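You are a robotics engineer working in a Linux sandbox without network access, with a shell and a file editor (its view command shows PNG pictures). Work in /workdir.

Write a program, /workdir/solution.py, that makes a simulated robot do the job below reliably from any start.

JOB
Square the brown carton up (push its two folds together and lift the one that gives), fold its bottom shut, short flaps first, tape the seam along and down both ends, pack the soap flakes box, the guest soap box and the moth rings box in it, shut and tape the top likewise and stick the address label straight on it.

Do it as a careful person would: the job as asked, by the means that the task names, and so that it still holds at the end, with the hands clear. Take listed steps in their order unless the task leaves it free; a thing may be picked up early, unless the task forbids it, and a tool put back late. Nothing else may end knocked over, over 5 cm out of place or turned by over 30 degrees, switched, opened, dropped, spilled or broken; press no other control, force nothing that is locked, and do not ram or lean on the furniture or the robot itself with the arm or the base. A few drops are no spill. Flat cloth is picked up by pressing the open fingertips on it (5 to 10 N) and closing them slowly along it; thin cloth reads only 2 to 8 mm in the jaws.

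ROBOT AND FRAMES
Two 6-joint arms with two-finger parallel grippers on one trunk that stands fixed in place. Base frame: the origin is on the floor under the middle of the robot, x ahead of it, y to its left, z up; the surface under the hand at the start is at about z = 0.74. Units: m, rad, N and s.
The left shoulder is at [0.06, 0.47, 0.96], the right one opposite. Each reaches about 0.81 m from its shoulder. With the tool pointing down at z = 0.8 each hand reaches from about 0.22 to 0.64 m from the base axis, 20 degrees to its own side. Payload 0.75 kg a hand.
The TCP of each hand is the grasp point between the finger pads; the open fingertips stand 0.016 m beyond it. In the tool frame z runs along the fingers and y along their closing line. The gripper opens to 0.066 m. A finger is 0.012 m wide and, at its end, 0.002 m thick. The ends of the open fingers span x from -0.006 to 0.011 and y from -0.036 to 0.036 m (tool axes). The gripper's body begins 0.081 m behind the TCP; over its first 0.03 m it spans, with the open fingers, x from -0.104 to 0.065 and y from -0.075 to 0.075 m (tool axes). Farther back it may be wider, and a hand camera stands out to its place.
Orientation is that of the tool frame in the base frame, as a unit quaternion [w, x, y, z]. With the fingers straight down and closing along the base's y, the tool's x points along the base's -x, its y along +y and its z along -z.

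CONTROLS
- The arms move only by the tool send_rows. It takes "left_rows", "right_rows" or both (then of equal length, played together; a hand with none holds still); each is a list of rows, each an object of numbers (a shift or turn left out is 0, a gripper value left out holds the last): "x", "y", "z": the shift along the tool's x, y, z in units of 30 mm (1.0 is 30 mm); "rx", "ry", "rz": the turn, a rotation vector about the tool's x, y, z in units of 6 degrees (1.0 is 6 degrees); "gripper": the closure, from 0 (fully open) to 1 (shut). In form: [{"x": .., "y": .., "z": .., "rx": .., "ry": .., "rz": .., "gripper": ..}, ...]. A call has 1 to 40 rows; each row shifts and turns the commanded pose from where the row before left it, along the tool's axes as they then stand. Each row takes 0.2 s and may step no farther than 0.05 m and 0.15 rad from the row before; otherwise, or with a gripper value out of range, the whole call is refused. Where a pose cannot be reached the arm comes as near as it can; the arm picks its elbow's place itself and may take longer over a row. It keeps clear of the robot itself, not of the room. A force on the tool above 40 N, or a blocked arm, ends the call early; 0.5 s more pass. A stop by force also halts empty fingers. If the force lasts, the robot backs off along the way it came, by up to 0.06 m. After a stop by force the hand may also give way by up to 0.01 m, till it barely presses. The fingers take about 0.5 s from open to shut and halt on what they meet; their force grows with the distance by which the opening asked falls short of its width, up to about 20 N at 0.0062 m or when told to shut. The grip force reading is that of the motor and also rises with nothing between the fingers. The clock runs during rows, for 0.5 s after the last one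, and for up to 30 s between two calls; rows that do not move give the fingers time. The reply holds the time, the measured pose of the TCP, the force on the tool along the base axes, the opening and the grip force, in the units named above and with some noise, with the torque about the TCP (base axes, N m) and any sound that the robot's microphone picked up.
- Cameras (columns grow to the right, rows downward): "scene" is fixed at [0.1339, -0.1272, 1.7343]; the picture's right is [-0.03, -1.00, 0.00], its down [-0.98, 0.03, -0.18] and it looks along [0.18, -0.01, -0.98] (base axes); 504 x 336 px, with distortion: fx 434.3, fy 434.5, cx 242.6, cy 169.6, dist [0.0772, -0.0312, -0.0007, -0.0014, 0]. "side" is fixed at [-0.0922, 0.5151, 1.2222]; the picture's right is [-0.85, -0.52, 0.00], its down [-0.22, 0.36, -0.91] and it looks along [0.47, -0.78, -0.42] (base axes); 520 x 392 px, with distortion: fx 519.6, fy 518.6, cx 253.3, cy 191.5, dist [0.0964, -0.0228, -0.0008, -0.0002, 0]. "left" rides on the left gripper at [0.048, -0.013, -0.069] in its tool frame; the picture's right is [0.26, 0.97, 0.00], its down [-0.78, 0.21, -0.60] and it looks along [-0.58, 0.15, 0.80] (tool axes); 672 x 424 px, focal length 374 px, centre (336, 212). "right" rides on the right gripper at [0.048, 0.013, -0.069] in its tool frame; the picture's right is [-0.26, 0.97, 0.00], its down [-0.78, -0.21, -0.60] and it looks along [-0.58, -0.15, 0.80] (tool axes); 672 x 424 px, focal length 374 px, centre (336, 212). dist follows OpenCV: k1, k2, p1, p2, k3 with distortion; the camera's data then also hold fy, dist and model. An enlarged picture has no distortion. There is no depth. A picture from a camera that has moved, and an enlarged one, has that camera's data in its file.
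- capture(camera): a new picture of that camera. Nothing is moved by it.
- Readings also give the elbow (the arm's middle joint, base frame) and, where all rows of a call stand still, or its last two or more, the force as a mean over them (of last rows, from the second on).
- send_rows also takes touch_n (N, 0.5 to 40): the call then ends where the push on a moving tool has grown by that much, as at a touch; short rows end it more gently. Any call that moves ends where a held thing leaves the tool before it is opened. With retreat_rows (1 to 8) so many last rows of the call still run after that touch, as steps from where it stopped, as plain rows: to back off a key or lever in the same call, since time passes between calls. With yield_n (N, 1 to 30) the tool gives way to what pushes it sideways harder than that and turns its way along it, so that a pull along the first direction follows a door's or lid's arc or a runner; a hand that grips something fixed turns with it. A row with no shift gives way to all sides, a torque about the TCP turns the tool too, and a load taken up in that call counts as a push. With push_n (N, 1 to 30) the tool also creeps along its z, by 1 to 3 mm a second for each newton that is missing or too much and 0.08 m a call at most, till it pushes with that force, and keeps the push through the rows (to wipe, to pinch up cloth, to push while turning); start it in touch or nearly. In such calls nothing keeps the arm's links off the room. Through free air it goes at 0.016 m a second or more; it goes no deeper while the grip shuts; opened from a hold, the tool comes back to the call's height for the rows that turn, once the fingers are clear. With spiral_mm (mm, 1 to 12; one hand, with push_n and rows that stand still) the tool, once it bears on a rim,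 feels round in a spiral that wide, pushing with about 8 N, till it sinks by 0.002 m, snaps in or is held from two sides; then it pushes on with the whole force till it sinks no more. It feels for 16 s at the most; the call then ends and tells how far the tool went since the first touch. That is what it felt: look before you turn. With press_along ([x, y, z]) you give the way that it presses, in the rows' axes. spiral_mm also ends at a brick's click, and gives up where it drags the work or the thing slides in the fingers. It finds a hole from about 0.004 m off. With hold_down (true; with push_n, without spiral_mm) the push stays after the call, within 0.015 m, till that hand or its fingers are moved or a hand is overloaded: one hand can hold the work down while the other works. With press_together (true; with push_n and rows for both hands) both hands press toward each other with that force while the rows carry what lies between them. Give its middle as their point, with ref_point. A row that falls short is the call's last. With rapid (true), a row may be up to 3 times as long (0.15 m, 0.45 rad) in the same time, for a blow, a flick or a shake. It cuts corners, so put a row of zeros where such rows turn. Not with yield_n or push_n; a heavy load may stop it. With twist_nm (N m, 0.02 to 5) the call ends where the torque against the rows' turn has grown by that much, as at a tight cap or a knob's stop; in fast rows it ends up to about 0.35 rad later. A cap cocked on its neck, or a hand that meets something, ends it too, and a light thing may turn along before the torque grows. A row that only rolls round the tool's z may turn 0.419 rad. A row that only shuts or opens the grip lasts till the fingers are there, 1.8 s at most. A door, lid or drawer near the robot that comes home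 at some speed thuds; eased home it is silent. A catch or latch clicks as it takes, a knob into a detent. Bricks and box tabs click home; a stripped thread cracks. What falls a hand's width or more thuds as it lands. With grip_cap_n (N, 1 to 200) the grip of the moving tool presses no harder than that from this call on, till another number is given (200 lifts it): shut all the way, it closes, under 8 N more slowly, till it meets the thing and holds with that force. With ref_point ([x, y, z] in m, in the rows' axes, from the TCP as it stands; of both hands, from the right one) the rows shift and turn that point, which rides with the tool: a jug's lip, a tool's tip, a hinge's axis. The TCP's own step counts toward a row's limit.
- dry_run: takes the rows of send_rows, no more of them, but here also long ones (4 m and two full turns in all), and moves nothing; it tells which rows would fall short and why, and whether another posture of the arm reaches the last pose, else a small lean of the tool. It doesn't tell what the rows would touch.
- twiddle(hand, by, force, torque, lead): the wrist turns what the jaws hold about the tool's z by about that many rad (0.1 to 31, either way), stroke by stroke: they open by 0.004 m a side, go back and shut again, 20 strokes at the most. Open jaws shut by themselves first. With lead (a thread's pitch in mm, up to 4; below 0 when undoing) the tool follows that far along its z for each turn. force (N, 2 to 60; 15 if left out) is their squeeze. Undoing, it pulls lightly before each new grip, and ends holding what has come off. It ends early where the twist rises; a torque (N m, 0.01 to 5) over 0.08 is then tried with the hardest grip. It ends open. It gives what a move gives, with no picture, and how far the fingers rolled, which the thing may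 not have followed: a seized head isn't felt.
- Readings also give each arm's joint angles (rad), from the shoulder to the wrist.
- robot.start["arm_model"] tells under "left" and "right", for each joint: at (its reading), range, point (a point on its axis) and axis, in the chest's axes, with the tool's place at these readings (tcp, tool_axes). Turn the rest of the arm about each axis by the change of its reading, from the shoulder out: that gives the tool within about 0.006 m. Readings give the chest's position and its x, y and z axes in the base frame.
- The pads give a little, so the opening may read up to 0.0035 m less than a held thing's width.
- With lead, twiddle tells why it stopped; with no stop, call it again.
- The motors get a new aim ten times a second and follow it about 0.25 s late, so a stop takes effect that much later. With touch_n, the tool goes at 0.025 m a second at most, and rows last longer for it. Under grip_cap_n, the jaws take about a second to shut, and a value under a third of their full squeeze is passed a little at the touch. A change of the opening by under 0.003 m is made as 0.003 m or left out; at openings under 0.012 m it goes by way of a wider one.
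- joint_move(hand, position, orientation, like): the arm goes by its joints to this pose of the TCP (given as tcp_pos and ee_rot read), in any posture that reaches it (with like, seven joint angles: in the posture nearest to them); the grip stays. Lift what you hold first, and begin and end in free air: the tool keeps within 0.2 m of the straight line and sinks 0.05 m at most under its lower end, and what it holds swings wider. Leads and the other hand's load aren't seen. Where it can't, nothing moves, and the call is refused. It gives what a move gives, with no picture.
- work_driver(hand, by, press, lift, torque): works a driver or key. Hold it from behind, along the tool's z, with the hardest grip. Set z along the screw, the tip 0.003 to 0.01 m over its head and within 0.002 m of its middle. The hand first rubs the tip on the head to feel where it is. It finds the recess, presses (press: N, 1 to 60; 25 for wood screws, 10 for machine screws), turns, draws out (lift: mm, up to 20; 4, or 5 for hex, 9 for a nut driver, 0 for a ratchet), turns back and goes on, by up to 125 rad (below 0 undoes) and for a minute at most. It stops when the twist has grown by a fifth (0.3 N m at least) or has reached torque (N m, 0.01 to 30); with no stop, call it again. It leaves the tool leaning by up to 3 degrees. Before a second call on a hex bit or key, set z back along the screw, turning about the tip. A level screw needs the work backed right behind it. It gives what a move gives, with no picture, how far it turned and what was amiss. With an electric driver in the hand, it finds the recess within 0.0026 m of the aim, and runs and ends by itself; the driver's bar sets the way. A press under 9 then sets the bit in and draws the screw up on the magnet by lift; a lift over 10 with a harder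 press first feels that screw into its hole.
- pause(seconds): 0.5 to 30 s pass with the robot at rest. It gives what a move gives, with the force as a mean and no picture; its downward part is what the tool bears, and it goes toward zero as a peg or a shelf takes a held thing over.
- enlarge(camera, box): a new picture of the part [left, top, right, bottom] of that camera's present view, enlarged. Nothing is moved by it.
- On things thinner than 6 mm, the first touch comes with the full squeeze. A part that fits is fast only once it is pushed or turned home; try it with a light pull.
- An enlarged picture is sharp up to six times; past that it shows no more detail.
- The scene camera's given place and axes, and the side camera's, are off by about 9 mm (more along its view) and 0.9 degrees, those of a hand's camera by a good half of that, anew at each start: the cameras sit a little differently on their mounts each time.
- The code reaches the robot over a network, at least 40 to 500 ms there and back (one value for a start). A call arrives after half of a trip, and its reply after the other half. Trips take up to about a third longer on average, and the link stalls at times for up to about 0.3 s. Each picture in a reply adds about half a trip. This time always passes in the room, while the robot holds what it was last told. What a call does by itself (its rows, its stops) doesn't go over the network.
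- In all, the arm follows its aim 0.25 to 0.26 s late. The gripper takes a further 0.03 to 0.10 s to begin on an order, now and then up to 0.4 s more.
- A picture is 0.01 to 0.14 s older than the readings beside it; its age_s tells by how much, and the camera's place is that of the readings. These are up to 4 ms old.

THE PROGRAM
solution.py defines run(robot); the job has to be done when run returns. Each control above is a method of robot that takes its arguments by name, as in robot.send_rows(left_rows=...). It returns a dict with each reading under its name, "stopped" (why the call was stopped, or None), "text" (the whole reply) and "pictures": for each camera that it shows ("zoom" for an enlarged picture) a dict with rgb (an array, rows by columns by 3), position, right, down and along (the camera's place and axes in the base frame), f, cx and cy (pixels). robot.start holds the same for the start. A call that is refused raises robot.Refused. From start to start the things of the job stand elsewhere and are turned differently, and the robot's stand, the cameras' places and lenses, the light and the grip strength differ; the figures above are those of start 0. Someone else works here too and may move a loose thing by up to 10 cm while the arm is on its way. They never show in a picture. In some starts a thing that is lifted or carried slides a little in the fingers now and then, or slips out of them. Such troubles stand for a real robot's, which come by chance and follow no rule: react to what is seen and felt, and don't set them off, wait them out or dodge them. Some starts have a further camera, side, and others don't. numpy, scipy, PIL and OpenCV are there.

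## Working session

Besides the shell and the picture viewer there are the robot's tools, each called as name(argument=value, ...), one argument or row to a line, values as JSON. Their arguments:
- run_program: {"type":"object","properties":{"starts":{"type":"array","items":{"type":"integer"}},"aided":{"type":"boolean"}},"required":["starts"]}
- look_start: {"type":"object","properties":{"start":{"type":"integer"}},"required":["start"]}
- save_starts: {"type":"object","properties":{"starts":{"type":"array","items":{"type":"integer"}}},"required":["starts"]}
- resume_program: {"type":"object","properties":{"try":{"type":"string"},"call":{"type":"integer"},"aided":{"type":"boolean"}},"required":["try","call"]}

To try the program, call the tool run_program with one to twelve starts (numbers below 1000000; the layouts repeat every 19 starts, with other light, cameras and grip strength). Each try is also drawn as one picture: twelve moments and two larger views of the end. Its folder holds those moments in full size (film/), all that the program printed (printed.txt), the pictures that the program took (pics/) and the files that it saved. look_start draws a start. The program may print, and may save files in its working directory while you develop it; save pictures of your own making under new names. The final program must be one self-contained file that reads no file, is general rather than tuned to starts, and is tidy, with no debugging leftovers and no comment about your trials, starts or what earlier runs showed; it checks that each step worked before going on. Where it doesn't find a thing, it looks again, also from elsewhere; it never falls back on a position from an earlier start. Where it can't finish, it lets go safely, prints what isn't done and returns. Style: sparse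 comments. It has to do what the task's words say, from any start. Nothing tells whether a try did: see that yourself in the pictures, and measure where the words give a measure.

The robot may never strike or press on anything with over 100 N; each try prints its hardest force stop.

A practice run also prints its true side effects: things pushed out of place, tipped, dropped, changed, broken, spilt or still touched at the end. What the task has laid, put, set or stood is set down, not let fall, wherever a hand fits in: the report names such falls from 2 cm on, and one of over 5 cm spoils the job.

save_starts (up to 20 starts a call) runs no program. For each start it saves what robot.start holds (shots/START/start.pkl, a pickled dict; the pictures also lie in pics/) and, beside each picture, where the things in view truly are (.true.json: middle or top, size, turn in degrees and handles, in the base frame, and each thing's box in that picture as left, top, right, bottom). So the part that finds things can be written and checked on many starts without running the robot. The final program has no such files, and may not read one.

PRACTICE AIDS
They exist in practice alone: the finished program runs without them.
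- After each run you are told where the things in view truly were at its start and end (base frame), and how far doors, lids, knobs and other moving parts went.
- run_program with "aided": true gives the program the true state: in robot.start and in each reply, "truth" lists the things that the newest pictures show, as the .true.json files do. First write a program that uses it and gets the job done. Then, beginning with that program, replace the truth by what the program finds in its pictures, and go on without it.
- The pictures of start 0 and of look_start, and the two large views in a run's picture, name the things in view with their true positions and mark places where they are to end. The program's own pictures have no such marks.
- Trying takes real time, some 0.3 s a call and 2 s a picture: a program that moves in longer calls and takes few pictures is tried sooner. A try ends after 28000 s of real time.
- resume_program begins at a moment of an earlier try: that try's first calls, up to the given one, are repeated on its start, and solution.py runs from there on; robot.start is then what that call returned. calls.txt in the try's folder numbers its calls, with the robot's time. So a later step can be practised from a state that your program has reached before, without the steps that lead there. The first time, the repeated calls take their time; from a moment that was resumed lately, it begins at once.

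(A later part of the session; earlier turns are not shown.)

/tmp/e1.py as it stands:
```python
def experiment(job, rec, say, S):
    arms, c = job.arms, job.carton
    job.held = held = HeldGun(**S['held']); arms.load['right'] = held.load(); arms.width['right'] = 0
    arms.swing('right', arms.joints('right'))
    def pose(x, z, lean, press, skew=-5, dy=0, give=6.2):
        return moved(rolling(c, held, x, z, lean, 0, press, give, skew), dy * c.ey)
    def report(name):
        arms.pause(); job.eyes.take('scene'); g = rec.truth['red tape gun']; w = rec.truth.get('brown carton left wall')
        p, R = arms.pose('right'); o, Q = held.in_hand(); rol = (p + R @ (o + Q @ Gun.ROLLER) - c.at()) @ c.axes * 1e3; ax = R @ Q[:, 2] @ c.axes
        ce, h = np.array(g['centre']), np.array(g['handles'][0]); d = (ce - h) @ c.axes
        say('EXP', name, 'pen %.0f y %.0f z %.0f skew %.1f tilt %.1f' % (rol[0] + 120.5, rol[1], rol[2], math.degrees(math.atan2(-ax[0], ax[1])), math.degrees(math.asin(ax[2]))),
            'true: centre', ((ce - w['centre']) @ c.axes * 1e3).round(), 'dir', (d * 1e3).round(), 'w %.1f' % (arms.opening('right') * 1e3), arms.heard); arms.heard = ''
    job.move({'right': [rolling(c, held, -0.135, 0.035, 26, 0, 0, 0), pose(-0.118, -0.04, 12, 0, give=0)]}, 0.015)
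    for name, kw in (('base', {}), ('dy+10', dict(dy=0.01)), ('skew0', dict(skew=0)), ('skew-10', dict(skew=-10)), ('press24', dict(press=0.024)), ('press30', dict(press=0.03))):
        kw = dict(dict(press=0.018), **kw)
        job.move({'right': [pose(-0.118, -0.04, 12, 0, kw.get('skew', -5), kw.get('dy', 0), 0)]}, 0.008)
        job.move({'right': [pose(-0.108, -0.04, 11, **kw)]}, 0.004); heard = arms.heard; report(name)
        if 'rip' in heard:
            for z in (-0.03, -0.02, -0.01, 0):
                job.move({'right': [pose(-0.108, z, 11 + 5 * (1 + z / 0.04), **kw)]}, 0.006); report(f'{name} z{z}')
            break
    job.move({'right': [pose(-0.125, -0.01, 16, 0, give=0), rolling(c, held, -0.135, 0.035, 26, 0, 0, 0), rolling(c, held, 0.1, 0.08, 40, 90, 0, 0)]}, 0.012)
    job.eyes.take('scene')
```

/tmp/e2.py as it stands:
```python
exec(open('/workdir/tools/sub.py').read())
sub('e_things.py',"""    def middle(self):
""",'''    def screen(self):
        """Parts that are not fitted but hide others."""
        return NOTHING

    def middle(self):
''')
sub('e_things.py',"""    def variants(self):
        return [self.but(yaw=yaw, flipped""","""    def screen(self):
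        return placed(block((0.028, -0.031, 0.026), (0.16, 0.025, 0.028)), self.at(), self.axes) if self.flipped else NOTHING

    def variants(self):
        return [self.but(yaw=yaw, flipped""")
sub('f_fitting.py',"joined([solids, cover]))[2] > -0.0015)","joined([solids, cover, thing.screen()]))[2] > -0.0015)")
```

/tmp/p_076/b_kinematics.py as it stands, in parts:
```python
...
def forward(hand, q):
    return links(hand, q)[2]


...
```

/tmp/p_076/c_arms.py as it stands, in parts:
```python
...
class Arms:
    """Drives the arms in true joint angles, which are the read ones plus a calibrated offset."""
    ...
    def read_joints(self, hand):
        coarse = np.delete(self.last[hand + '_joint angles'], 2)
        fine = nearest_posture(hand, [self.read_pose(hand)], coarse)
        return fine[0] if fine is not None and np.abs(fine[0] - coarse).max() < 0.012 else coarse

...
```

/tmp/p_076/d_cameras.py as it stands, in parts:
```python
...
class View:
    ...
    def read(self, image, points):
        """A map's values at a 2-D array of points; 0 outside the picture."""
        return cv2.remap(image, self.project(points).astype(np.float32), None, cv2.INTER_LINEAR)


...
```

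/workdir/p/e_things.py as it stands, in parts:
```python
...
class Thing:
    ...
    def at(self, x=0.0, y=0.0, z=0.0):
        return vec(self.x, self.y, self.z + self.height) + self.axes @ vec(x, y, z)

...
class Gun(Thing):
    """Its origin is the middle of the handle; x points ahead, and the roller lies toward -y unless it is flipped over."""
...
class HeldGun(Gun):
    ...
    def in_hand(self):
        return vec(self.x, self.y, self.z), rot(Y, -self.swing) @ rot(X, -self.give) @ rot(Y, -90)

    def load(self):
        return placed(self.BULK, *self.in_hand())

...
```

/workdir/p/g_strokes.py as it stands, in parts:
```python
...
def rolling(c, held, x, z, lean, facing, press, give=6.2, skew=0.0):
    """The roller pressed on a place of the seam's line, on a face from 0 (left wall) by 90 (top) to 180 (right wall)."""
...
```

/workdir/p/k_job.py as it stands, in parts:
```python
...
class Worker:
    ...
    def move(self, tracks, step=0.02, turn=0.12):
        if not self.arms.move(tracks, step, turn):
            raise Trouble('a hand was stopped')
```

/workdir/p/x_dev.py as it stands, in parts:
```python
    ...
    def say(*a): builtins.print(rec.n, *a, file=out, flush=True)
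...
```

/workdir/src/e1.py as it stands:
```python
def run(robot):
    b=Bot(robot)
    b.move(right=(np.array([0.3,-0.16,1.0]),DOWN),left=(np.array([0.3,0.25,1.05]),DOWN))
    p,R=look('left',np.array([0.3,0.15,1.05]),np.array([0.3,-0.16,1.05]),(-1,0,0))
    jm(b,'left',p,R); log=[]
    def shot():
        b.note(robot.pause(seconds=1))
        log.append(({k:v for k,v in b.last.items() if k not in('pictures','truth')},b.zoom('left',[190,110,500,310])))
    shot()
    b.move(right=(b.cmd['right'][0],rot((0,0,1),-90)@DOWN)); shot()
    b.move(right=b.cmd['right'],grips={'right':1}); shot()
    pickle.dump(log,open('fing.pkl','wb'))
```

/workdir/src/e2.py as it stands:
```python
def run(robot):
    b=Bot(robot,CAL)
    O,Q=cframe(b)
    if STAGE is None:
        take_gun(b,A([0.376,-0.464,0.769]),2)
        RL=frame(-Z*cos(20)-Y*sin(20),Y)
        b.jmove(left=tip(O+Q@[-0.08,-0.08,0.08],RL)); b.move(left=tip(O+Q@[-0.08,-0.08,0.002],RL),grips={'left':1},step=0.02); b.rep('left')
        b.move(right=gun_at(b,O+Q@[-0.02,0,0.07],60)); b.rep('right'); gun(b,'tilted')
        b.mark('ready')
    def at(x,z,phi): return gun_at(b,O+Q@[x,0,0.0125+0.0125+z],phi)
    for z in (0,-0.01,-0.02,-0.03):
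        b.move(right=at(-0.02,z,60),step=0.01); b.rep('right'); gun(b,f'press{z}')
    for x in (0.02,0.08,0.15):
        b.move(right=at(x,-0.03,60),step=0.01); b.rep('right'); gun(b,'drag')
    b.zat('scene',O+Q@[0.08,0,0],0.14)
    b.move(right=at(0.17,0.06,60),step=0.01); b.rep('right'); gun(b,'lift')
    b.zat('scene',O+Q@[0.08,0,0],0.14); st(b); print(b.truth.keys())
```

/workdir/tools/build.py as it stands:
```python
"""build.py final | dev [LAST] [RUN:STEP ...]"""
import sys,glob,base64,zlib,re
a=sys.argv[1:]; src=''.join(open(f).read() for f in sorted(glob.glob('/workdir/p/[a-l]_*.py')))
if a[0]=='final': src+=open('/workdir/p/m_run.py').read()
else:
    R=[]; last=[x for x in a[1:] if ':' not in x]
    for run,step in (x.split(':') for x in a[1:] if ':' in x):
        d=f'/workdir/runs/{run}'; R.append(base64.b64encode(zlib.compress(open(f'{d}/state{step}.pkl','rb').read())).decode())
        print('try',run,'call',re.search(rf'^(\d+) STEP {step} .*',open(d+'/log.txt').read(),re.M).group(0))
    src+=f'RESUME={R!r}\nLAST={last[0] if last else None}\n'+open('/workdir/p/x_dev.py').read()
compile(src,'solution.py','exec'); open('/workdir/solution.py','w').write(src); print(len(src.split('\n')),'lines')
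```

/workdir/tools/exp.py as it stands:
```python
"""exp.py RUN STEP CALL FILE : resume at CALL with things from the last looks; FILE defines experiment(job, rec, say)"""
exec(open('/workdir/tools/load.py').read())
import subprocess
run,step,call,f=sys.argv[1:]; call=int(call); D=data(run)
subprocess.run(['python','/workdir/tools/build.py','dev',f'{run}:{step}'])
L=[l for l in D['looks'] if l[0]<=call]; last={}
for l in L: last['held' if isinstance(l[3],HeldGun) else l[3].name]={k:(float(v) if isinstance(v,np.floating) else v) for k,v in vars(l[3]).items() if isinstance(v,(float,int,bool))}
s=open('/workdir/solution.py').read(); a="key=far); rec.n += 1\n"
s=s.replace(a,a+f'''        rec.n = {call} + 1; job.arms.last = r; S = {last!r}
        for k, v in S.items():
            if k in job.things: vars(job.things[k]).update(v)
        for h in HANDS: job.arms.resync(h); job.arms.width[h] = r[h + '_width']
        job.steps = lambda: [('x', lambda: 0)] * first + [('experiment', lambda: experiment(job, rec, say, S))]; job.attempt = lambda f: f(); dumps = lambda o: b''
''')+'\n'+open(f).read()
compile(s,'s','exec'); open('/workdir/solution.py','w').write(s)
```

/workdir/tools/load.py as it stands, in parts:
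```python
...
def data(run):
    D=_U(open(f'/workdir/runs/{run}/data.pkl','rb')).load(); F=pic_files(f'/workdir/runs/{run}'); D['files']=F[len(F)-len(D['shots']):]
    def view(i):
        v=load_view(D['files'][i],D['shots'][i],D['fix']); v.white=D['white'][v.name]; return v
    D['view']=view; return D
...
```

```bash
cd /workdir; sed -i "s/job.attempt = lambda f: f()/job.attempt = lambda f: f(); dumps = lambda o: b''/" tools/exp.py; python tools/exp.py 083_start16 12 703 /tmp/e1.py | tail -3; grep -n "dumps = " solution.py | cut -c1-200
```

```text
try 083_start16 call 596 STEP 12 tape the top clock 1053 real 1199
2623 lines
2612:        job.steps = lambda: [('x', lambda: 0)] * first + [('experiment', lambda: experiment(job, rec, say, S))]; job.attempt = lambda f: f(); dumps = lambda o: b''
```

resume_program(
  try="083_start16",
  call=703,
  aided=true,
)

```text
start 16: the program ran to its end; ended at 1246 s after 12 calls; force stops 0; side effects: parcel back top is still touched; parcel gun is still touched; picture: runs/085_start16/film.png
truly, at the start (base frame, m): soap flakes box middle [0.405, 0.045, 0.77], turned -86.0 degrees; brown carton inside top [0.3, -0.153, 0.818], turned -62.0 degrees; guest soap box middle [0.361, 0.152, 0.76], turned -41.0 degrees; moth rings box middle [0.307, 0.061, 0.771], turned -90.0 degrees; address label middle [0.524, 0.064, 0.815], turned -90.0 degrees; brown carton back wall middle [0.407, -0.267, 0.751], turned to 178.0 degrees (shut 90.0, open 0.0); brown carton right wall middle [0.421, -0.294, 0.744], turned to 2.0 degrees (shut 90.0, open 0.0); brown carton back top flap middle [0.483, -0.227, 0.751], turned to 0.0 degrees (shut 90.0, open 0.0); brown carton back bottom flap middle [0.33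, -0.307, 0.751], turned to 0.0 degrees (shut 90.0, open 0.0); brown carton right top flap middle [0.494, -0.256, 0.744], turned to -0.0 degrees (shut 90.0, open 0.0); brown carton right bottom flap middle [0.348, -0.332, 0.744], turned to -0.0 degrees (shut 90.0, open 0.0); label feeder middle [0.55, 0.064, 0.777], turned -90.0 degrees; brown carton left top flap middle [0.397, -0.069, 0.748], turned to 0.0 degrees (shut 90.0, open 0.0); brown carton left wall middle [0.324, -0.107, 0.748], turned to 2.0 degrees (shut 90.0, open 0.0); brown carton front top flap middle [0.414, -0.094, 0.742], turned to 0.0 degrees (shut 90.0, open 0.0); brown carton front bottom flap middle [0.261, -0.174, 0.742], turned to 0.0 degrees (shut 90.0, open 0.0)
truly, at the end (base frame, m): brown carton middle [0.434, -0.142, 0.79], turned -90.0 degrees; address label middle [0.524, 0.064, 0.815], turned -90.0 degrees; brown carton back top flap middle [0.318, -0.144, 0.838], turned to 90.3 degrees (shut 90.0, open 0.0); brown carton left top flap middle [0.357, -0.075, 0.834], turned to 90.0 degrees (shut 90.0, open 0.0); brown carton back wall middle [0.28, -0.145, 0.79], turned to 90.5 degrees (shut 90.0, open 0.0); brown carton front top flap middle [0.396, -0.143, 0.838], turned to 90.3 degrees (shut 90.0, open 0.0); brown carton right top flap middle [0.357, -0.212, 0.834], turned to 90.0 degrees (shut 90.0, open 0.0); brown carton left wall middle [0.356, -0.037, 0.79], turned to 89.5 degrees (shut 90.0, open 0.0); red tape gun middle [0.349, -0.005, 0.958], turned 104.0 degrees; brown carton right wall middle [0.358, -0.25, 0.79], turned to 89.5 degrees (shut 90.0, open 0.0); label feeder middle [0.55, 0.064, 0.777], turned -90.0 degrees; carton leaflet middle [0.672, -0.259, 0.873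], turned -84.0 degrees
truly, parts that move: brown carton back wall turns from 90 (shut) to 0 (open) degrees: 178 at the start, 90.5 to 178 on the way, 90.5 at the end; brown carton right wall turns from 90 (shut) to 0 (open) degrees: 2 at the start, 2 to 89.5 on the way, 89.5 at the end; brown carton back top flap turns from 90 (shut) to 0 (open) degrees: 0 at the start, 0 to 90.3 on the way, 90.3 at the end; brown carton back bottom flap turns from 90 (shut) to 0 (open) degrees: 0 at the start, 0 to 0 on the way, 0 at the end; brown carton right top flap turns from 90 (shut) to 0 (open) degrees: -0 at the start, -0 to 90 on the way, 90 at the end; brown carton right bottom flap turns from 90 (shut) to 0 (open) degrees: -0 at the start, -0 to -0 on the way, -0 at the end; brown carton left top flap turns from 90 (shut) to 0 (open) degrees: 0 at the start, 0 to 90 on the way, 90 at the end; brown carton left wall turns from 90 (shut) to 0 (open) degrees: 2 at the start, 2 to 89.5 on the way, 89.5 at the end
12 experiment: TypeError("'NoneType' object is not subscriptable") | call 715 real 23
```

```bash
cd /workdir; grep -E "EXP|FAIL|STOP" runs/085*/log.txt | cut -c1-220
```

```text
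710 FAILED  S))]; job.attempt = lambda f: f(); dumps = lambda o: b''
```

```bash
cd /workdir; sed -i "s/w = rec.truth.get('brown carton left wall')/w = dict(centre=np.array([0.356, -0.037, 0.79]))/" /tmp/e1.py; sed -i "s/ce, h = np.array(g\['centre'\]), np.array(g\['handles'\]\[0\])/ce, h = np.array(g['centre']), np.array((g.get('handles') or [[0, 0, 0]])[0])/" /tmp/e1.py; tail -12 runs/085*/log.txt | cut -c1-250;  python tools/exp.py 083_start16 12 703 /tmp/e1.py | tail -3
```

```text
707     send_ R[-10, -12, -11] w21.9
708     send_ R[-8, -4, -11] w22.7
710 FAILED  S))]; job.attempt = lambda f: f(); dumps = lambda o: b''
                                                                             ~~~~~~~~~~^^^^^^^^^^^^^^^^^^
  File "solution.py", line 2645, in experiment
    job.move({'right': [pose(-0.108, -0.04, 11, **kw)]}, 0.004); heard = arms.heard; report(name)
                                                                                     ~~~~~~^^^^^^
  File "solution.py", line 2640, in report
    'true: centre', ((ce - w['centre']) @ c.axes * 1e3).round(), 'dir', (d * 1e3).round(), 'w %.1f' % (arms.opening('right') * 1e3), arms.heard); arms.heard = ''
                           ~^^^^^^^^^^
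TypeError: 'NoneType' object is not subscriptable

try 083_start16 call 596 STEP 12 tape the top clock 1053 real 1199
2623 lines
```

resume_program(
  try="083_start16",
  call=703,
  aided=true,
)

```text
start 16: the program ran to its end; ended at 1263 s after 21 calls; force stops 0; side effects: parcel back top is still touched; parcel gun is still touched; picture: runs/086_start16/film.png
truly, at the start (base frame, m): soap flakes box middle [0.405, 0.045, 0.77], turned -86.0 degrees; brown carton inside top [0.3, -0.153, 0.818], turned -62.0 degrees; guest soap box middle [0.361, 0.152, 0.76], turned -41.0 degrees; moth rings box middle [0.307, 0.061, 0.771], turned -90.0 degrees; address label middle [0.524, 0.064, 0.815], turned -90.0 degrees; brown carton back wall middle [0.407, -0.267, 0.751], turned to 178.0 degrees (shut 90.0, open 0.0); brown carton right wall middle [0.421, -0.294, 0.744], turned to 2.0 degrees (shut 90.0, open 0.0); brown carton back top flap middle [0.483, -0.227, 0.751], turned to 0.0 degrees (shut 90.0, open 0.0); brown carton back bottom flap middle [0.33, -0.307, 0.751], turned to 0.0 degrees (shut 90.0, open 0.0); brown carton right top flap middle [0.494, -0.256, 0.744], turned to -0.0 degrees (shut 90.0, open 0.0); brown carton right bottom flap middle [0.348, -0.332, 0.744], turned to -0.0 degrees (shut 90.0, open 0.0); label feeder middle [0.55, 0.064, 0.777], turned -90.0 degrees; brown carton left top flap middle [0.397, -0.069, 0.748], turned to 0.0 degrees (shut 90.0, open 0.0); brown carton left wall middle [0.324, -0.107, 0.748], turned to 2.0 degrees (shut 90.0, open 0.0); brown carton front top flap middle [0.414, -0.094, 0.742], turned to 0.0 degrees (shut 90.0, open 0.0); brown carton front bottom flap middle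 [0.261, -0.174, 0.742], turned to 0.0 degrees (shut 90.0, open 0.0)
truly, at the end (base frame, m): brown carton middle [0.434, -0.143, 0.79], turned -90.0 degrees; address label middle [0.524, 0.064, 0.815], turned -90.0 degrees; brown carton back top flap middle [0.318, -0.145, 0.838], turned to 90.3 degrees (shut 90.0, open 0.0); brown carton left top flap middle [0.357, -0.075, 0.834], turned to 90.0 degrees (shut 90.0, open 0.0); brown carton back wall middle [0.28, -0.145, 0.79], turned to 90.5 degrees (shut 90.0, open 0.0); brown carton front top flap middle [0.396, -0.143, 0.838], turned to 90.2 degrees (shut 90.0, open 0.0); brown carton right top flap middle [0.357, -0.212, 0.834], turned to 90.0 degrees (shut 90.0, open 0.0); red tape gun middle [0.354, -0.296, 1.066], turned 96.0 degrees; brown carton right wall middle [0.358, -0.251, 0.79], turned to 89.5 degrees (shut 90.0, open 0.0); label feeder middle [0.55, 0.064, 0.777], turned -90.0 degrees; carton leaflet middle [0.672, -0.259, 0.873], turned -84.0 degrees
truly, parts that move: brown carton back wall turns from 90 (shut) to 0 (open) degrees: 178 at the start, 90.5 to 178 on the way, 90.5 at the end; brown carton right wall turns from 90 (shut) to 0 (open) degrees: 2 at the start, 2 to 89.5 on the way, 89.5 at the end; brown carton back top flap turns from 90 (shut) to 0 (open) degrees: 0 at the start, 0 to 90.3 on the way, 90.3 at the end; brown carton back bottom flap turns from 90 (shut) to 0 (open) degrees: 0 at the start, 0 to 0 on the way, 0 at the end; brown carton right top flap turns from 90 (shut) to 0 (open) degrees: -0 at the start, -0 to 90 on the way, 90 at the end; brown carton right bottom flap turns from 90 (shut) to 0 (open) degrees: -0 at the start, -0 to -0 on the way, -0 at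 the end; brown carton left top flap turns from 90 (shut) to 0 (open) degrees: 0 at the start, 0 to 90 on the way, 90 at the end; brown carton left wall turns from 90 (shut) to 0 (open) degrees: 2 at the start, 2 to 2 on the way, 2 at the end
finished | call 724 real 50
```

```bash
cd /workdir; grep -E "EXP|FAIL|STOP" runs/086*/log.txt | cut -c1-220
```

```text
710 EXP base pen 28 y -7 z -34 skew -3.9 tilt -0.2 true: centre [-32.  -7. 168.] dir [-38.  -4. -87.] w 22.7 heard: ripheard: snapheard: ripheard: ripheard: ripheard: rip, rip, ripheard: snap
713 EXP base z-0.03 pen 28 y -11 z -33 skew -3.1 tilt -0.8 true: centre [-30. -10. 171.] dir [-39.  -5. -86.] w 23.0 
716 EXP base z-0.02 pen 28 y -11 z -25 skew -3.6 tilt -0.9 true: centre [-27.  -9. 180.] dir [-41.  -5. -85.] w 23.0 
719 EXP base z-0.01 pen 27 y -9 z -14 skew -3.3 tilt -0.7 true: centre [-23.  -9. 191.] dir [-42.  -4. -85.] w 23.0 
722 EXP base z0 pen 35 y -4 z 0 skew -4.1 tilt -0.3 true: centre [-14.  -4. 206.] dir [-44.  -2. -84.] w 22.7 
```

```bash
cd /workdir; python - <<'E'
s=open('/tmp/e1.py').read()
s=s.replace("    job.move({'right': [rolling(c, held, -0.135, 0.035, 26, 0, 0, 0), pose(-0.118, -0.04, 12, 0, give=0)]}, 0.015)\n","    job.move({'right': [rolling(c, held, -0.135, 0.035, 26, 0, 0, 0), pose(-0.118, -0.04, 12, 0, give=0)]}, 0.015); arms.heard = ''\n")
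open('/tmp/e1.py','w').write(s)
E
python tools/exp.py 083_start16 12 703 /tmp/e1.py | tail -1
```

```text
2623 lines
```

resume_program(
  try="083_start16",
  call=703,
  aided=true,
)

```text
start 16: the program ran to its end; ended at 1268 s after 25 calls; force stops 0; side effects: parcel back top is still touched; parcel gun is still touched; picture: runs/087_start16/film.png
truly, at the start (base frame, m): soap flakes box middle [0.405, 0.045, 0.77], turned -86.0 degrees; brown carton inside top [0.3, -0.153, 0.818], turned -62.0 degrees; guest soap box middle [0.361, 0.152, 0.76], turned -41.0 degrees; moth rings box middle [0.307, 0.061, 0.771], turned -90.0 degrees; address label middle [0.524, 0.064, 0.815], turned -90.0 degrees; brown carton back wall middle [0.407, -0.267, 0.751], turned to 178.0 degrees (shut 90.0, open 0.0); brown carton right wall middle [0.421, -0.294, 0.744], turned to 2.0 degrees (shut 90.0, open 0.0); brown carton back top flap middle [0.483, -0.227, 0.751], turned to 0.0 degrees (shut 90.0, open 0.0); brown carton back bottom flap middle [0.33, -0.307, 0.751], turned to 0.0 degrees (shut 90.0, open 0.0); brown carton right top flap middle [0.494, -0.256, 0.744], turned to -0.0 degrees (shut 90.0, open 0.0); brown carton right bottom flap middle [0.348, -0.332, 0.744], turned to -0.0 degrees (shut 90.0, open 0.0); label feeder middle [0.55, 0.064, 0.777], turned -90.0 degrees; brown carton left top flap middle [0.397, -0.069, 0.748], turned to 0.0 degrees (shut 90.0, open 0.0); brown carton left wall middle [0.324, -0.107, 0.748], turned to 2.0 degrees (shut 90.0, open 0.0); brown carton front top flap middle [0.414, -0.094, 0.742], turned to 0.0 degrees (shut 90.0, open 0.0); brown carton front bottom flap middle [0.261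, -0.174, 0.742], turned to 0.0 degrees (shut 90.0, open 0.0)
truly, at the end (base frame, m): brown carton middle [0.434, -0.143, 0.79], turned -90.0 degrees; address label middle [0.524, 0.064, 0.815], turned -90.0 degrees; brown carton back top flap middle [0.318, -0.145, 0.838], turned to 90.3 degrees (shut 90.0, open 0.0); brown carton left top flap middle [0.357, -0.075, 0.834], turned to 90.0 degrees (shut 90.0, open 0.0); brown carton back wall middle [0.28, -0.145, 0.79], turned to 90.5 degrees (shut 90.0, open 0.0); brown carton front top flap middle [0.396, -0.143, 0.838], turned to 90.2 degrees (shut 90.0, open 0.0); brown carton right top flap middle [0.357, -0.212, 0.834], turned to 90.0 degrees (shut 90.0, open 0.0); red tape gun middle [0.352, -0.299, 1.075], turned 97.0 degrees; brown carton right wall middle [0.358, -0.251, 0.79], turned to 89.5 degrees (shut 90.0, open 0.0); label feeder middle [0.55, 0.064, 0.777], turned -90.0 degrees; carton leaflet middle [0.672, -0.259, 0.873], turned -84.0 degrees
truly, parts that move: brown carton back wall turns from 90 (shut) to 0 (open) degrees: 178 at the start, 90.5 to 178 on the way, 90.5 at the end; brown carton right wall turns from 90 (shut) to 0 (open) degrees: 2 at the start, 2 to 89.5 on the way, 89.5 at the end; brown carton back top flap turns from 90 (shut) to 0 (open) degrees: 0 at the start, 0 to 90.3 on the way, 90.3 at the end; brown carton back bottom flap turns from 90 (shut) to 0 (open) degrees: 0 at the start, 0 to 0 on the way, 0 at the end; brown carton right top flap turns from 90 (shut) to 0 (open) degrees: -0 at the start, -0 to 90 on the way, 90 at the end; brown carton right bottom flap turns from 90 (shut) to 0 (open) degrees: -0 at the start, -0 to -0 on the way, -0 at the end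; brown carton left top flap turns from 90 (shut) to 0 (open) degrees: 0 at the start, 0 to 90 on the way, 90 at the end; brown carton left wall turns from 90 (shut) to 0 (open) degrees: 2 at the start, 2 to 2 on the way, 2 at the end
finished | call 728 real 62
```

```bash
cd /workdir; grep -E "EXP|FAIL|STOP" runs/087*/log.txt | cut -c1-220
```

```text
710 EXP base pen 27 y -7 z -34 skew -4.0 tilt -0.4 true: centre [-32.  -7. 168.] dir [-39.  -4. -87.] w 23.0 
714 EXP dy+10 pen 28 y 6 z -36 skew -4.2 tilt -0.1 true: centre [-31.   6. 165.] dir [-38.  -4. -87.] w 23.0 heard: rip
717 EXP dy+10 z-0.03 pen 29 y 0 z -33 skew -3.5 tilt -0.8 true: centre [-30.   1. 168.] dir [-39.  -6. -86.] w 23.0 
720 EXP dy+10 z-0.02 pen 29 y -1 z -22 skew -3.5 tilt -0.9 true: centre [-27.   0. 180.] dir [-41.  -6. -85.] w 23.0 heard: rip
723 EXP dy+10 z-0.01 pen 29 y -3 z -15 skew -3.2 tilt -1.1 true: centre [-23.  -2. 188.] dir [-42.  -5. -85.] w 23.0 
726 EXP dy+10 z0 pen 35 y 3 z 2 skew -3.9 tilt -0.4 true: centre [-14.   3. 206.] dir [-45.  -3. -84.] w 22.7 heard: rip
```

```bash
cd /workdir; cat /tmp/t7.py; OMP_NUM_THREADS=1 python /tmp/t7.py $(cd runs; ls -d 083_*) 2>&1 | cut -c1-210 | tail -50
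```

```text
exec(open('/workdir/tools/load.py').read())
import re
for run in sys.argv[1:]:
    D=data(run); L=D['looks']; T=D['trace']; log=open(f'/workdir/runs/{run}/log.txt').read()
    miss=[int(m) for m in re.findall(r'^(\d+) NOTE .*missing on the left',log,re.M)]
    for j,(n,tag,k,r,heard) in enumerate(T):
        if tag=='tape_left.press':
            held=[l for l in L if l[0]<n and isinstance(l[3],HeldGun)][-1][3]; lc=[l for l in L if l[0]<n and isinstance(l[3],Carton)][-1]; c=lc[3]; c2=[l for l in L if l[0]>n and isinstance(l[3],Carton)][0][3]
            out=[]; lean=re.findall(r'lean.: (\d+)',[l for l in log.split('\n') if 'READY tape_left' in l and int(l.split()[0])<n][-1])
            for n2,tag2,k2,r2,h2 in T[j:j+4]:
                A=Arms.__new__(Arms); A.last=r2; p,R=forward('right',A.read_joints('right')+D['fix']['right'][6:]); o,Q=held.in_hand()
                rol=(p+R@(o+Q@Gun.ROLLER)-c.at())@c.axes*1e3; ax=R@Q[:,0]@c.axes
                out.append('%s(%.0f,%.0f,%.0f l%.0f w%.1f r%d%s)'%(tag2[10],rol[0]+120.5,rol[1],rol[2],math.degrees(math.atan2(-ax[0],-ax[2])),r2['right_width']*1e3,''.join(h2).count('rip'),'s'*''.join(h2).count('snap')))
            print('FAIL' if any(n<m<n+60 for m in miss) else 'ok  ',run[9:],'T' if c.legs else 'B',n,*lean,'z%.0f s%.0f g%.0f'%(held.z*1e3,held.swing,r['right_grasp_force']),*out,'mv',((c2.at()-c.at())@c.axes*1e3).round()[:2],'%.0f'%(c2.yaw-c.yaw),'w',lc[5].get('brown carton left wall',{}).get('now'))
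ok   15 B 369 11 z19 s-4 g23 p(29,-9,-33 l6 w23.1 r1) w(31,-9,-4 l10 w23.6 r1) e(33,-4,0 l14 w23.0 r1) t(139,-2,3 l24 w23.0 r3) mv [-1. -2.] -0 w 89.8
ok   15 T 678 6 z17 s-8 g22 p(29,-10,-33 l1 w23.1 r1) w(33,-13,-7 l5 w24.0 r1) e(33,-6,1 l15 w23.1 r0) t(140,0,4 l24 w23.0 r4) mv [-2. -1.] -0 w 89.5
ok   16 B 370 13 z18 s8 g33 p(32,-3,-38 l8 w22.7 r1) w(33,-3,-6 l12 w23.0 r1) e(35,-0,-2 l14 w22.7 r1) t(140,2,3 l24 w22.7 r3) mv [ 3. -3.] -1 w 89.9
FAIL 16 T 705 11 z17 s8 g33 p(28,-9,-34 l6 w23.0 r0) w(34,-6,1 l10 w22.7 r0) e(36,-5,-0 l14 w22.7 r0) t(141,1,1 l24 w22.4 r4) mv [0. 0.] 0 w 89.5
FAIL 16 T 794 9 z8 s10 g32 p(30,-7,-33 l4 w23.0 r0) w(30,-13,-5 l8 w23.0 r0) e(30,-8,-1 l15 w22.7 r0) t(137,-0,9 l25 w22.7 r2) mv [-1.  1.] 0 w 89.5
FAIL 16 T 883 9 z7 s9 g34 p(30,-10,-33 l4 w23.0 r0) w(30,-12,-4 l9 w23.0 r0) e(30,-9,-2 l15 w22.7 r0) t(133,-2,11 l26 w22.7 r2) mv [0. 1.] 0 w 89.5
ok   17 B 399 11 z23 s2 g33 p(32,-4,-36 l6 w22.9 r1) w(36,-7,-5 l10 w22.9 r1) e(35,-2,-1 l14 w22.7 r0) t(139,0,5 l25 w22.9 r4) mv [ 4. -3.] -2 w 89.9
ok   18 B 548 13 z19 s-5 g28 p(29,-6,-38 l8 w23.0 r1) w(30,-7,-3 l12 w23.1 r2) e(32,-2,-0 l14 w22.9 r0) t(138,2,3 l24 w22.9 r3) mv [-1. -2.] -0 w 89.8
ok   18 T 867 6 z18 s-5 g28 p(29,-7,-34 l1 w23.0 r1) w(28,-12,-4 l5 w23.1 r1) e(32,-5,1 l15 w22.9 r0) t(138,1,5 l25 w22.9 r4) mv [-1. -1.] -0 w 89.6
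ok   26 B 381 9 z18 s-7 g25 p(32,-6,-36 l4 w23.0 r1) w(36,-8,-6 l7 w23.0 r1) e(36,-3,-3 l14 w23.0 r0) t(141,0,3 l24 w23.0 r4) mv [ 7. -5.] -2 w 89.9
ok   26 T 679 6 z17 s-6 g24 p(28,-9,-32 l1 w23.0 r1) w(30,-13,-4 l5 w23.4 r1) e(35,-4,2 l15 w23.0 r1) t(141,0,3 l24 w23.0 r3) mv [-1. -0.] -0 w 89.6
ok   30 B 376 9 z7 s-2 g33 p(29,-6,-35 l4 w22.8 r1) w(30,-7,-6 l8 w22.8 r1) e(31,-4,-0 l15 w22.8 r0) t(136,2,8 l25 w22.8 r4) mv [ 2. -3.] -1 w 89.8
ok   30 T 785 6 z10 s-2 g33 p(25,-9,-32 l2 w22.8 r1) w(33,-11,-3 l5 w22.8 r2) e(34,-5,-1 l15 w22.8 r0) t(139,2,7 l25 w22.8 r4) mv [ 3. -3.] -2 w 87.4
FAIL 31 B 461 16 z21 s6 g30 p(31,-7,-40 l11 w22.9 r0) w(34,-7,-10 l14 w22.9 r0) e(38,-2,2 l14 w22.6 r0) t(139,-1,3 l24 w22.9 r3) mv [ 4. -1.] -1 w 89.9
ok   31 B 564 13 z21 s4 g30 p(33,-6,-36 l8 w22.9 r1) w(34,-9,-7 l12 w22.9 r2) e(34,-3,-5 l14 w22.9 r0) t(140,-0,3 l24 w22.9 r4) mv [ 3. -2.] -1 w 89.8
FAIL 31 T 943 9 z17 s7 g30 p(29,-6,-34 l4 w22.9 r0) w(31,-11,-7 l8 w22.9 r0) e(32,-5,0 l15 w22.9 r0) t(138,-1,5 l25 w22.9 r2) mv [-0. -0.] 0 w 89.5
FAIL 31 T 1021 9 z19 s7 g30 p(30,-7,-37 l4 w22.9 r1) w(31,-10,-6 l8 w22.9 r0) e(33,-4,-1 l15 w22.9 r0) t(140,2,3 l25 w22.6 r3s) mv [ 0. -0.] 0 w 89.5
FAIL 31 T 1099 9 z19 s6 g30 p(33,-7,-34 l4 w22.9 r1) w(34,-8,-7 l8 w22.9 r0) e(35,-4,-2 l15 w22.9 r0) t(142,2,3 l24 w22.6 r3s) mv [ 3. -1.] -1 w 89.5
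ok   31 T 1177 9 z18 s6 g30 p(29,-7,-35 l4 w22.9 r1) w(33,-9,-3 l8 w22.9 r0) e(35,-4,-1 l15 w22.9 r0) t(142,2,3 l24 w22.9 r4) mv [ 2. -1.] -0 w 89.4
ok   4 B 369 9 z18 s-7 g29 p(35,-7,-36 l3 w23.1 r1) w(34,-7,-5 l8 w23.1 r1) e(36,-2,-2 l14 w22.9 r0) t(141,0,3 l24 w22.9 r4) mv [ 5. -3.] -1 w 89.8
ok   4 T 671 6 z19 s-7 g29 p(30,-8,-33 l1 w23.1 r1) w(31,-12,-3 l5 w23.1 r1) e(32,-7,-1 l15 w22.9 r0) t(137,0,8 l25 w22.9 r4) mv [-3.  0.] -0 w 89.5
ok   9 B 366 11 z28 s-6 g23 p(36,-4,-34 l5 w22.9 r1) w(36,-6,-6 l10 w22.9 r1) e(37,0,-3 l14 w22.9 r0) t(142,2,1 l24 w22.9 r3) mv [ 4. -2.] -2 w 89.7
FAIL 9 T 739 9 z23 s2 g23 p(31,-9,-37 l4 w22.9 r0) w(32,-12,-10 l8 w23.3 r0) e(31,-8,-6 l15 w22.9 r0) t(134,-1,5 l25 w22.9 r2) mv [-1. -0.] -0 w 89.6
FAIL 9 T 816 9 z22 s-1 g23 p(30,-11,-37 l4 w22.9 r1) w(32,-14,-10 l8 w23.3 r0) e(30,-10,-9 l15 w22.9 r0) t(134,-0,4 l25 w22.9 r2s) mv [-1. -1.] -0 w 89.6
ok   9 T 893 9 z21 s-2 g23 p(31,-12,-38 l4 w22.9 r1) w(33,-16,-11 l8 w23.3 r1) e(32,-12,-10 l14 w22.9 r1) t(136,-2,4 l25 w22.9 r3) mv [-0. -1.] -0 w 89.5
```

```bash
cd /workdir; python - <<'E'
s=open('/tmp/e1.py').read()
a=s.index("    for name, kw in"); b=s.index("    job.move({'right': [pose(-0.125, -0.01")
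s=s[:a]+'''    for z, dys in ((-0.05, (0.04, 0.034, 0.028, 0.023, 0.018, 0.013)), (-0.018, (-0.003, 0, 0.003, 0.006, 0.009))):
        for dy in dys:
            job.move({'right': [pose(-0.118, z, 12, 0, -5, dy, 0)]}, 0.008)
            job.move({'right': [pose(-0.108, z, 11, 0.018, -5, dy)]}, 0.004); heard = arms.heard; report(f'z{z} dy{dy}')
            job.move({'right': [pose(-0.118, z, 12, 0, -5, dy, 0)]}, 0.008)
            if 'rip' in heard: break
'''+s[b:]
open('/tmp/e2.py','w').write(s)
E
python tools/exp.py 083_start16 12 703 /tmp/e2.py | tail -1
```

```text
2623 lines
```

resume_program(
  try="083_start16",
  call=703,
  aided=true,
)

```text
start 16: the program ran to its end; ended at 1241 s after 8 calls; force stops 0; side effects: parcel back top is still touched; parcel gun is still touched; picture: runs/088_start16/film.png
truly, at the start (base frame, m): soap flakes box middle [0.405, 0.045, 0.77], turned -86.0 degrees; brown carton inside top [0.3, -0.153, 0.818], turned -62.0 degrees; guest soap box middle [0.361, 0.152, 0.76], turned -41.0 degrees; moth rings box middle [0.307, 0.061, 0.771], turned -90.0 degrees; address label middle [0.524, 0.064, 0.815], turned -90.0 degrees; brown carton back wall middle [0.407, -0.267, 0.751], turned to 178.0 degrees (shut 90.0, open 0.0); brown carton right wall middle [0.421, -0.294, 0.744], turned to 2.0 degrees (shut 90.0, open 0.0); brown carton back top flap middle [0.483, -0.227, 0.751], turned to 0.0 degrees (shut 90.0, open 0.0); brown carton back bottom flap middle [0.33, -0.307, 0.751], turned to 0.0 degrees (shut 90.0, open 0.0); brown carton right top flap middle [0.494, -0.256, 0.744], turned to -0.0 degrees (shut 90.0, open 0.0); brown carton right bottom flap middle [0.348, -0.332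, 0.744], turned to -0.0 degrees (shut 90.0, open 0.0); label feeder middle [0.55, 0.064, 0.777], turned -90.0 degrees; brown carton left top flap middle [0.397, -0.069, 0.748], turned to 0.0 degrees (shut 90.0, open 0.0); brown carton left wall middle [0.324, -0.107, 0.748], turned to 2.0 degrees (shut 90.0, open 0.0); brown carton front top flap middle [0.414, -0.094, 0.742], turned to 0.0 degrees (shut 90.0, open 0.0); brown carton front bottom flap middle [0.261, -0.174, 0.742], turned to 0.0 degrees (shut 90.0, open 0.0)
truly, at the end (base frame, m): brown carton middle [0.434, -0.142, 0.79], turned -90.0 degrees; address label middle [0.524, 0.064, 0.815], turned -90.0 degrees; brown carton back top flap middle [0.318, -0.144, 0.838], turned to 90.3 degrees (shut 90.0, open 0.0); brown carton left top flap middle [0.357, -0.075, 0.834], turned to 90.0 degrees (shut 90.0, open 0.0); brown carton back wall middle [0.28, -0.145, 0.79], turned to 90.5 degrees (shut 90.0, open 0.0); brown carton front top flap middle [0.396, -0.143, 0.838], turned to 90.3 degrees (shut 90.0, open 0.0); brown carton right top flap middle [0.357, -0.212, 0.834], turned to 90.0 degrees (shut 90.0, open 0.0); brown carton left wall middle [0.356, -0.037, 0.79], turned to 89.5 degrees (shut 90.0, open 0.0); red tape gun middle [0.354, 0.003, 0.953], turned 105.0 degrees; brown carton right wall middle [0.358, -0.25, 0.79], turned to 89.5 degrees (shut 90.0, open 0.0); label feeder middle [0.55, 0.064, 0.777], turned -90.0 degrees; carton leaflet middle [0.672, -0.259, 0.873], turned -84.0 degrees
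truly, parts that move: brown carton back wall turns from 90 (shut) to 0 (open) degrees: 178 at the start, 90.5 to 178 on the way, 90.5 at the end; brown carton right wall turns from 90 (shut) to 0 (open) degrees: 2 at the start, 2 to 89.5 on the way, 89.5 at the end; brown carton back top flap turns from 90 (shut) to 0 (open) degrees: 0 at the start, 0 to 90.3 on the way, 90.3 at the end; brown carton back bottom flap turns from 90 (shut) to 0 (open) degrees: 0 at the start, 0 to 0 on the way, 0 at the end; brown carton right top flap turns from 90 (shut) to 0 (open) degrees: -0 at the start, -0 to 90 on the way, 90 at the end; brown carton right bottom flap turns from 90 (shut) to 0 (open) degrees: -0 at the start, -0 to -0 on the way, -0 at the end; brown carton left top flap turns from 90 (shut) to 0 (open) degrees: 0 at the start, 0 to 90 on the way, 90 at the end; brown carton left wall turns from 90 (shut) to 0 (open) degrees: 2 at the start, 2 to 89.5 on the way, 89.5 at the end
12 experiment: Trouble('the right hand cannot reach where it has to go') | call 711 real 14
```

```bash
cd /workdir; grep -E "EXP|FAIL|STOP" runs/088*/log.txt | cut -c1-220
```

```text
706 FAILED  ine 2644, in experiment
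```

```bash
cd /workdir; python - <<'E'
s=open('/tmp/e1.py').read()
a=s.index("    for name, kw in"); b=s.index("    job.move({'right': [pose(-0.125, -0.01")
s=s[:a]+'''    for z, dys in ((-0.047, (0.032, 0.027, 0.022, 0.018, 0.014)), (-0.016, (-0.003, 0, 0.003, 0.006, 0.009))):
        for dy in dys:
            try:
                job.move({'right': [pose(-0.118, z, 12, 0, -5, dy, 0)]}, 0.008)
                job.move({'right': [pose(-0.108, z, 11, 0.018, -5, dy)]}, 0.004); heard = arms.heard; report(f'z{z} dy{dy}')
                job.move({'right': [pose(-0.118, z, 12, 0, -5, dy, 0)]}, 0.008)
            except Trouble as e:
                say('EXP', z, dy, e); continue
            if 'rip' in heard: break
'''+s[b:]
open('/tmp/e2.py','w').write(s)
E
python tools/exp.py 083_start16 12 703 /tmp/e2.py | tail -1
```

```text
2623 lines
```

resume_program(
  try="083_start16",
  call=703,
  aided=true,
)

```text
start 16: the program ran to its end; ended at 1273 s after 24 calls; force stops 0; side effects: parcel back top is still touched; parcel gun is still touched; picture: runs/089_start16/film.png
truly, at the start (base frame, m): soap flakes box middle [0.405, 0.045, 0.77], turned -86.0 degrees; brown carton inside top [0.3, -0.153, 0.818], turned -62.0 degrees; guest soap box middle [0.361, 0.152, 0.76], turned -41.0 degrees; moth rings box middle [0.307, 0.061, 0.771], turned -90.0 degrees; address label middle [0.524, 0.064, 0.815], turned -90.0 degrees; brown carton back wall middle [0.407, -0.267, 0.751], turned to 178.0 degrees (shut 90.0, open 0.0); brown carton right wall middle [0.421, -0.294, 0.744], turned to 2.0 degrees (shut 90.0, open 0.0); brown carton back top flap middle [0.483, -0.227, 0.751], turned to 0.0 degrees (shut 90.0, open 0.0);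 brown carton back bottom flap middle [0.33, -0.307, 0.751], turned to 0.0 degrees (shut 90.0, open 0.0); brown carton right top flap middle [0.494, -0.256, 0.744], turned to -0.0 degrees (shut 90.0, open 0.0); brown carton right bottom flap middle [0.348, -0.332, 0.744], turned to -0.0 degrees (shut 90.0, open 0.0); label feeder middle [0.55, 0.064, 0.777], turned -90.0 degrees; brown carton left top flap middle [0.397, -0.069, 0.748], turned to 0.0 degrees (shut 90.0, open 0.0); brown carton left wall middle [0.324, -0.107, 0.748], turned to 2.0 degrees (shut 90.0, open 0.0); brown carton front top flap middle [0.414, -0.094, 0.742], turned to 0.0 degrees (shut 90.0, open 0.0); brown carton front bottom flap middle [0.261, -0.174, 0.742], turned to 0.0 degrees (shut 90.0, open 0.0)
truly, at the end (base frame, m): brown carton middle [0.434, -0.143, 0.79], turned -90.0 degrees; address label middle [0.524, 0.064, 0.815], turned -90.0 degrees; brown carton back top flap middle [0.318, -0.145, 0.838], turned to 90.3 degrees (shut 90.0, open 0.0); brown carton left top flap middle [0.357, -0.075, 0.834], turned to 90.0 degrees (shut 90.0, open 0.0); brown carton back wall middle [0.28, -0.145, 0.79], turned to 90.5 degrees (shut 90.0, open 0.0); brown carton front top flap middle [0.396, -0.143, 0.838], turned to 90.2 degrees (shut 90.0, open 0.0); brown carton right top flap middle [0.357, -0.212, 0.834], turned to 90.0 degrees (shut 90.0, open 0.0); red tape gun middle [0.352, -0.298, 1.072], turned 98.0 degrees; brown carton right wall middle [0.358, -0.251, 0.79], turned to 89.5 degrees (shut 90.0, open 0.0); label feeder middle [0.55, 0.064, 0.777], turned -90.0 degrees; carton leaflet middle [0.672, -0.259, 0.873], turned -84.0 degrees
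truly, parts that move: brown carton back wall turns from 90 (shut) to 0 (open) degrees: 178 at the start, 90.5 to 178 on the way, 90.5 at the end; brown carton right wall turns from 90 (shut) to 0 (open) degrees: 2 at the start, 2 to 89.5 on the way, 89.5 at the end; brown carton back top flap turns from 90 (shut) to 0 (open) degrees: 0 at the start, 0 to 90.3 on the way, 90.3 at the end; brown carton back bottom flap turns from 90 (shut) to 0 (open) degrees: 0 at the start, 0 to 0 on the way, 0 at the end; brown carton right top flap turns from 90 (shut) to 0 (open) degrees: -0 at the start, -0 to 90 on the way, 90 at the end; brown carton right bottom flap turns from 90 (shut) to 0 (open) degrees: -0 at the start, -0 to -0 on the way, -0 at the end; brown carton left top flap turns from 90 (shut) to 0 (open) degrees: 0 at the start, 0 to 90 on the way, 90 at the end; brown carton left wall turns from 90 (shut) to 0 (open) degrees: 2 at the start, 2 to 2 on the way, 2 at the end
finished | call 727 real 71
```

```bash
cd /workdir; grep -E "EXP|FAIL|STOP" runs/089*/log.txt | cut -c1-220
```

```text
707 EXP -0.047 0.032 the right hand cannot reach where it has to go
711 EXP z-0.047 dy0.027 pen 28 y 19 z -40 skew -3.3 tilt -0.2 true: centre [-32.  19. 162.] dir [-39.  -4. -87.] w 22.7 heard: rip
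716 EXP z-0.016 dy-0.003 pen 29 y -9 z -11 skew -3.7 tilt -0.1 true: centre [-32. -11. 189.] dir [-38.  -5. -87.] w 23.0 
721 EXP z-0.016 dy0 pen 30 y -4 z -10 skew -4.0 tilt -0.1 true: centre [-31.  -6. 189.] dir [-38.  -5. -87.] w 23.0 
723 EXP -0.016 0.003 the right hand cannot reach where it has to go
724 EXP -0.016 0.006 the right hand cannot reach where it has to go
725 EXP -0.016 0.009 the right hand cannot reach where it has to go
```

```bash
cd /workdir; cat > /tmp/t7r.py <<'E'
exec(open('/workdir/tools/load.py').read())
import re
for run in sys.argv[1:]:
    D=data(run); L=D['looks']; T=D['trace']
    for j,(n,tag,k,r,heard) in enumerate(T):
        if tag=='tape_right.press':
            held=[l for l in L if l[0]<n and isinstance(l[3],HeldGun)][-1][3]; lc=[l for l in L if l[0]<n and isinstance(l[3],Carton)][-1]; c=lc[3]
            out=[]; seq=list(itertools.takewhile(lambda t:'away' not in t[1],T[j:]))
            for n2,tag2,k2,r2,h2 in seq[:2]+seq[-3:]:
                A=Arms.__new__(Arms); A.last=r2; p,R=forward('right',A.read_joints('right')+D['fix']['right'][6:]); o,Q=held.in_hand()
                rol=(p+R@(o+Q@Gun.ROLLER)-c.at())@c.axes*1e3; ax=R@Q[:,2]@c.axes
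                out.append('(%.0f,%.0f,%.0f k%.0f r%d)'%(rol[0],rol[1],rol[2],math.degrees(math.atan2(-ax[0],ax[1])),''.join(h2).count('rip')))
            print(run[9:],'T' if c.legs else 'B',len(seq)-4,*out)
E
OMP_NUM_THREADS=1 python /tmp/t7r.py $(cd runs; ls -d 083_*) 2>&1 | cut -c1-210 | tail -22
```

```text
15 B 5 (-3,-0,-1 k-0 r1) (120,-3,-7 k0 r4) (114,-2,-6 k0 r1) (114,-0,-8 k-0 r0) (113,1,-38 k-0 r1)
15 T 5 (-2,-1,-2 k-0 r1) (122,-1,-6 k-0 r4) (115,1,-5 k-0 r1) (114,1,-6 k-0 r0) (115,5,-37 k-0 r2)
16 B 3 (-5,4,0 k0 r1) (119,4,-6 k0 r4) (121,2,-8 k-0 r1) (119,2,-8 k-0 r0) (118,2,-40 k0 r0)
16 T 3 (-5,4,3 k0 r1) (121,1,-6 k0 r4) (121,-1,-5 k0 r1) (120,-1,-6 k-0 r1) (119,-1,-38 k0 r2)
17 B 3 (-5,3,1 k-0 r1) (120,1,-6 k0 r4) (120,1,-5 k0 r1) (117,1,-6 k-0 r0) (117,0,-36 k0 r1)
18 B 4 (-7,1,-1 k-0 r1) (118,2,-7 k-0 r4) (114,1,-7 k-0 r1) (114,2,-7 k-0 r0) (114,4,-39 k-0 r1)
18 T 5 (-3,3,-1 k-0 r1) (121,1,-7 k-0 r4) (114,1,-5 k-0 r1) (114,3,-7 k-0 r0) (114,5,-37 k-1 r2)
26 B 5 (-3,0,-2 k-0 r1) (122,2,-9 k-0 r4) (115,2,-7 k0 r1) (114,3,-8 k-0 r0) (114,5,-42 k-0 r1)
26 T 6 (-2,2,-1 k-0 r1) (127,0,-12 k-0 r4) (112,1,-5 k-0 r1) (112,2,-7 k-0 r0) (112,3,-37 k-0 r2)
30 B 4 (-5,3,-0 k-1 r1) (118,1,-5 k-0 r4) (117,-1,-5 k-0 r1) (115,0,-6 k-0 r0) (115,1,-38 k-0 r1)
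30 T 4 (-4,3,2 k-0 r1) (119,0,-5 k-0 r4) (119,2,-5 k-0 r1) (117,3,-6 k-0 r0) (117,5,-37 k-1 r2)
31 B 4 (-4,1,-1 k-0 r1) (121,-0,-8 k0 r4) (118,-2,-8 k0 r1) (116,-2,-8 k-0 r0) (114,-2,-39 k0 r1)
31 T 2 (-4,4,1 k-0 r1) (120,1,-5 k0 r4) (123,-1,-6 k0 r1) (123,0,-7 k0 r0) (121,1,-37 k0 r2)
4 B 5 (-4,1,-1 k-0 r1) (121,0,-6 k-0 r4) (115,2,-8 k-0 r1) (114,2,-9 k-0 r0) (113,3,-39 k-0 r1)
4 T 6 (-2,1,-1 k-0 r1) (122,-1,-8 k-0 r4) (113,2,-6 k-0 r1) (113,3,-7 k-1 r0) (112,4,-39 k-0 r2)
9 B 4 (-1,3,-3 k-0 r1) (123,2,-9 k-0 r4) (117,2,-6 k-0 r1) (116,4,-8 k-0 r0) (116,6,-39 k-0 r1)
9 T 5 (-3,-1,-5 k-0 r1) (121,-3,-11 k0 r4) (113,-2,-12 k-0 r1) (113,-2,-12 k-0 r0) (113,0,-41 k-0 r2)
```

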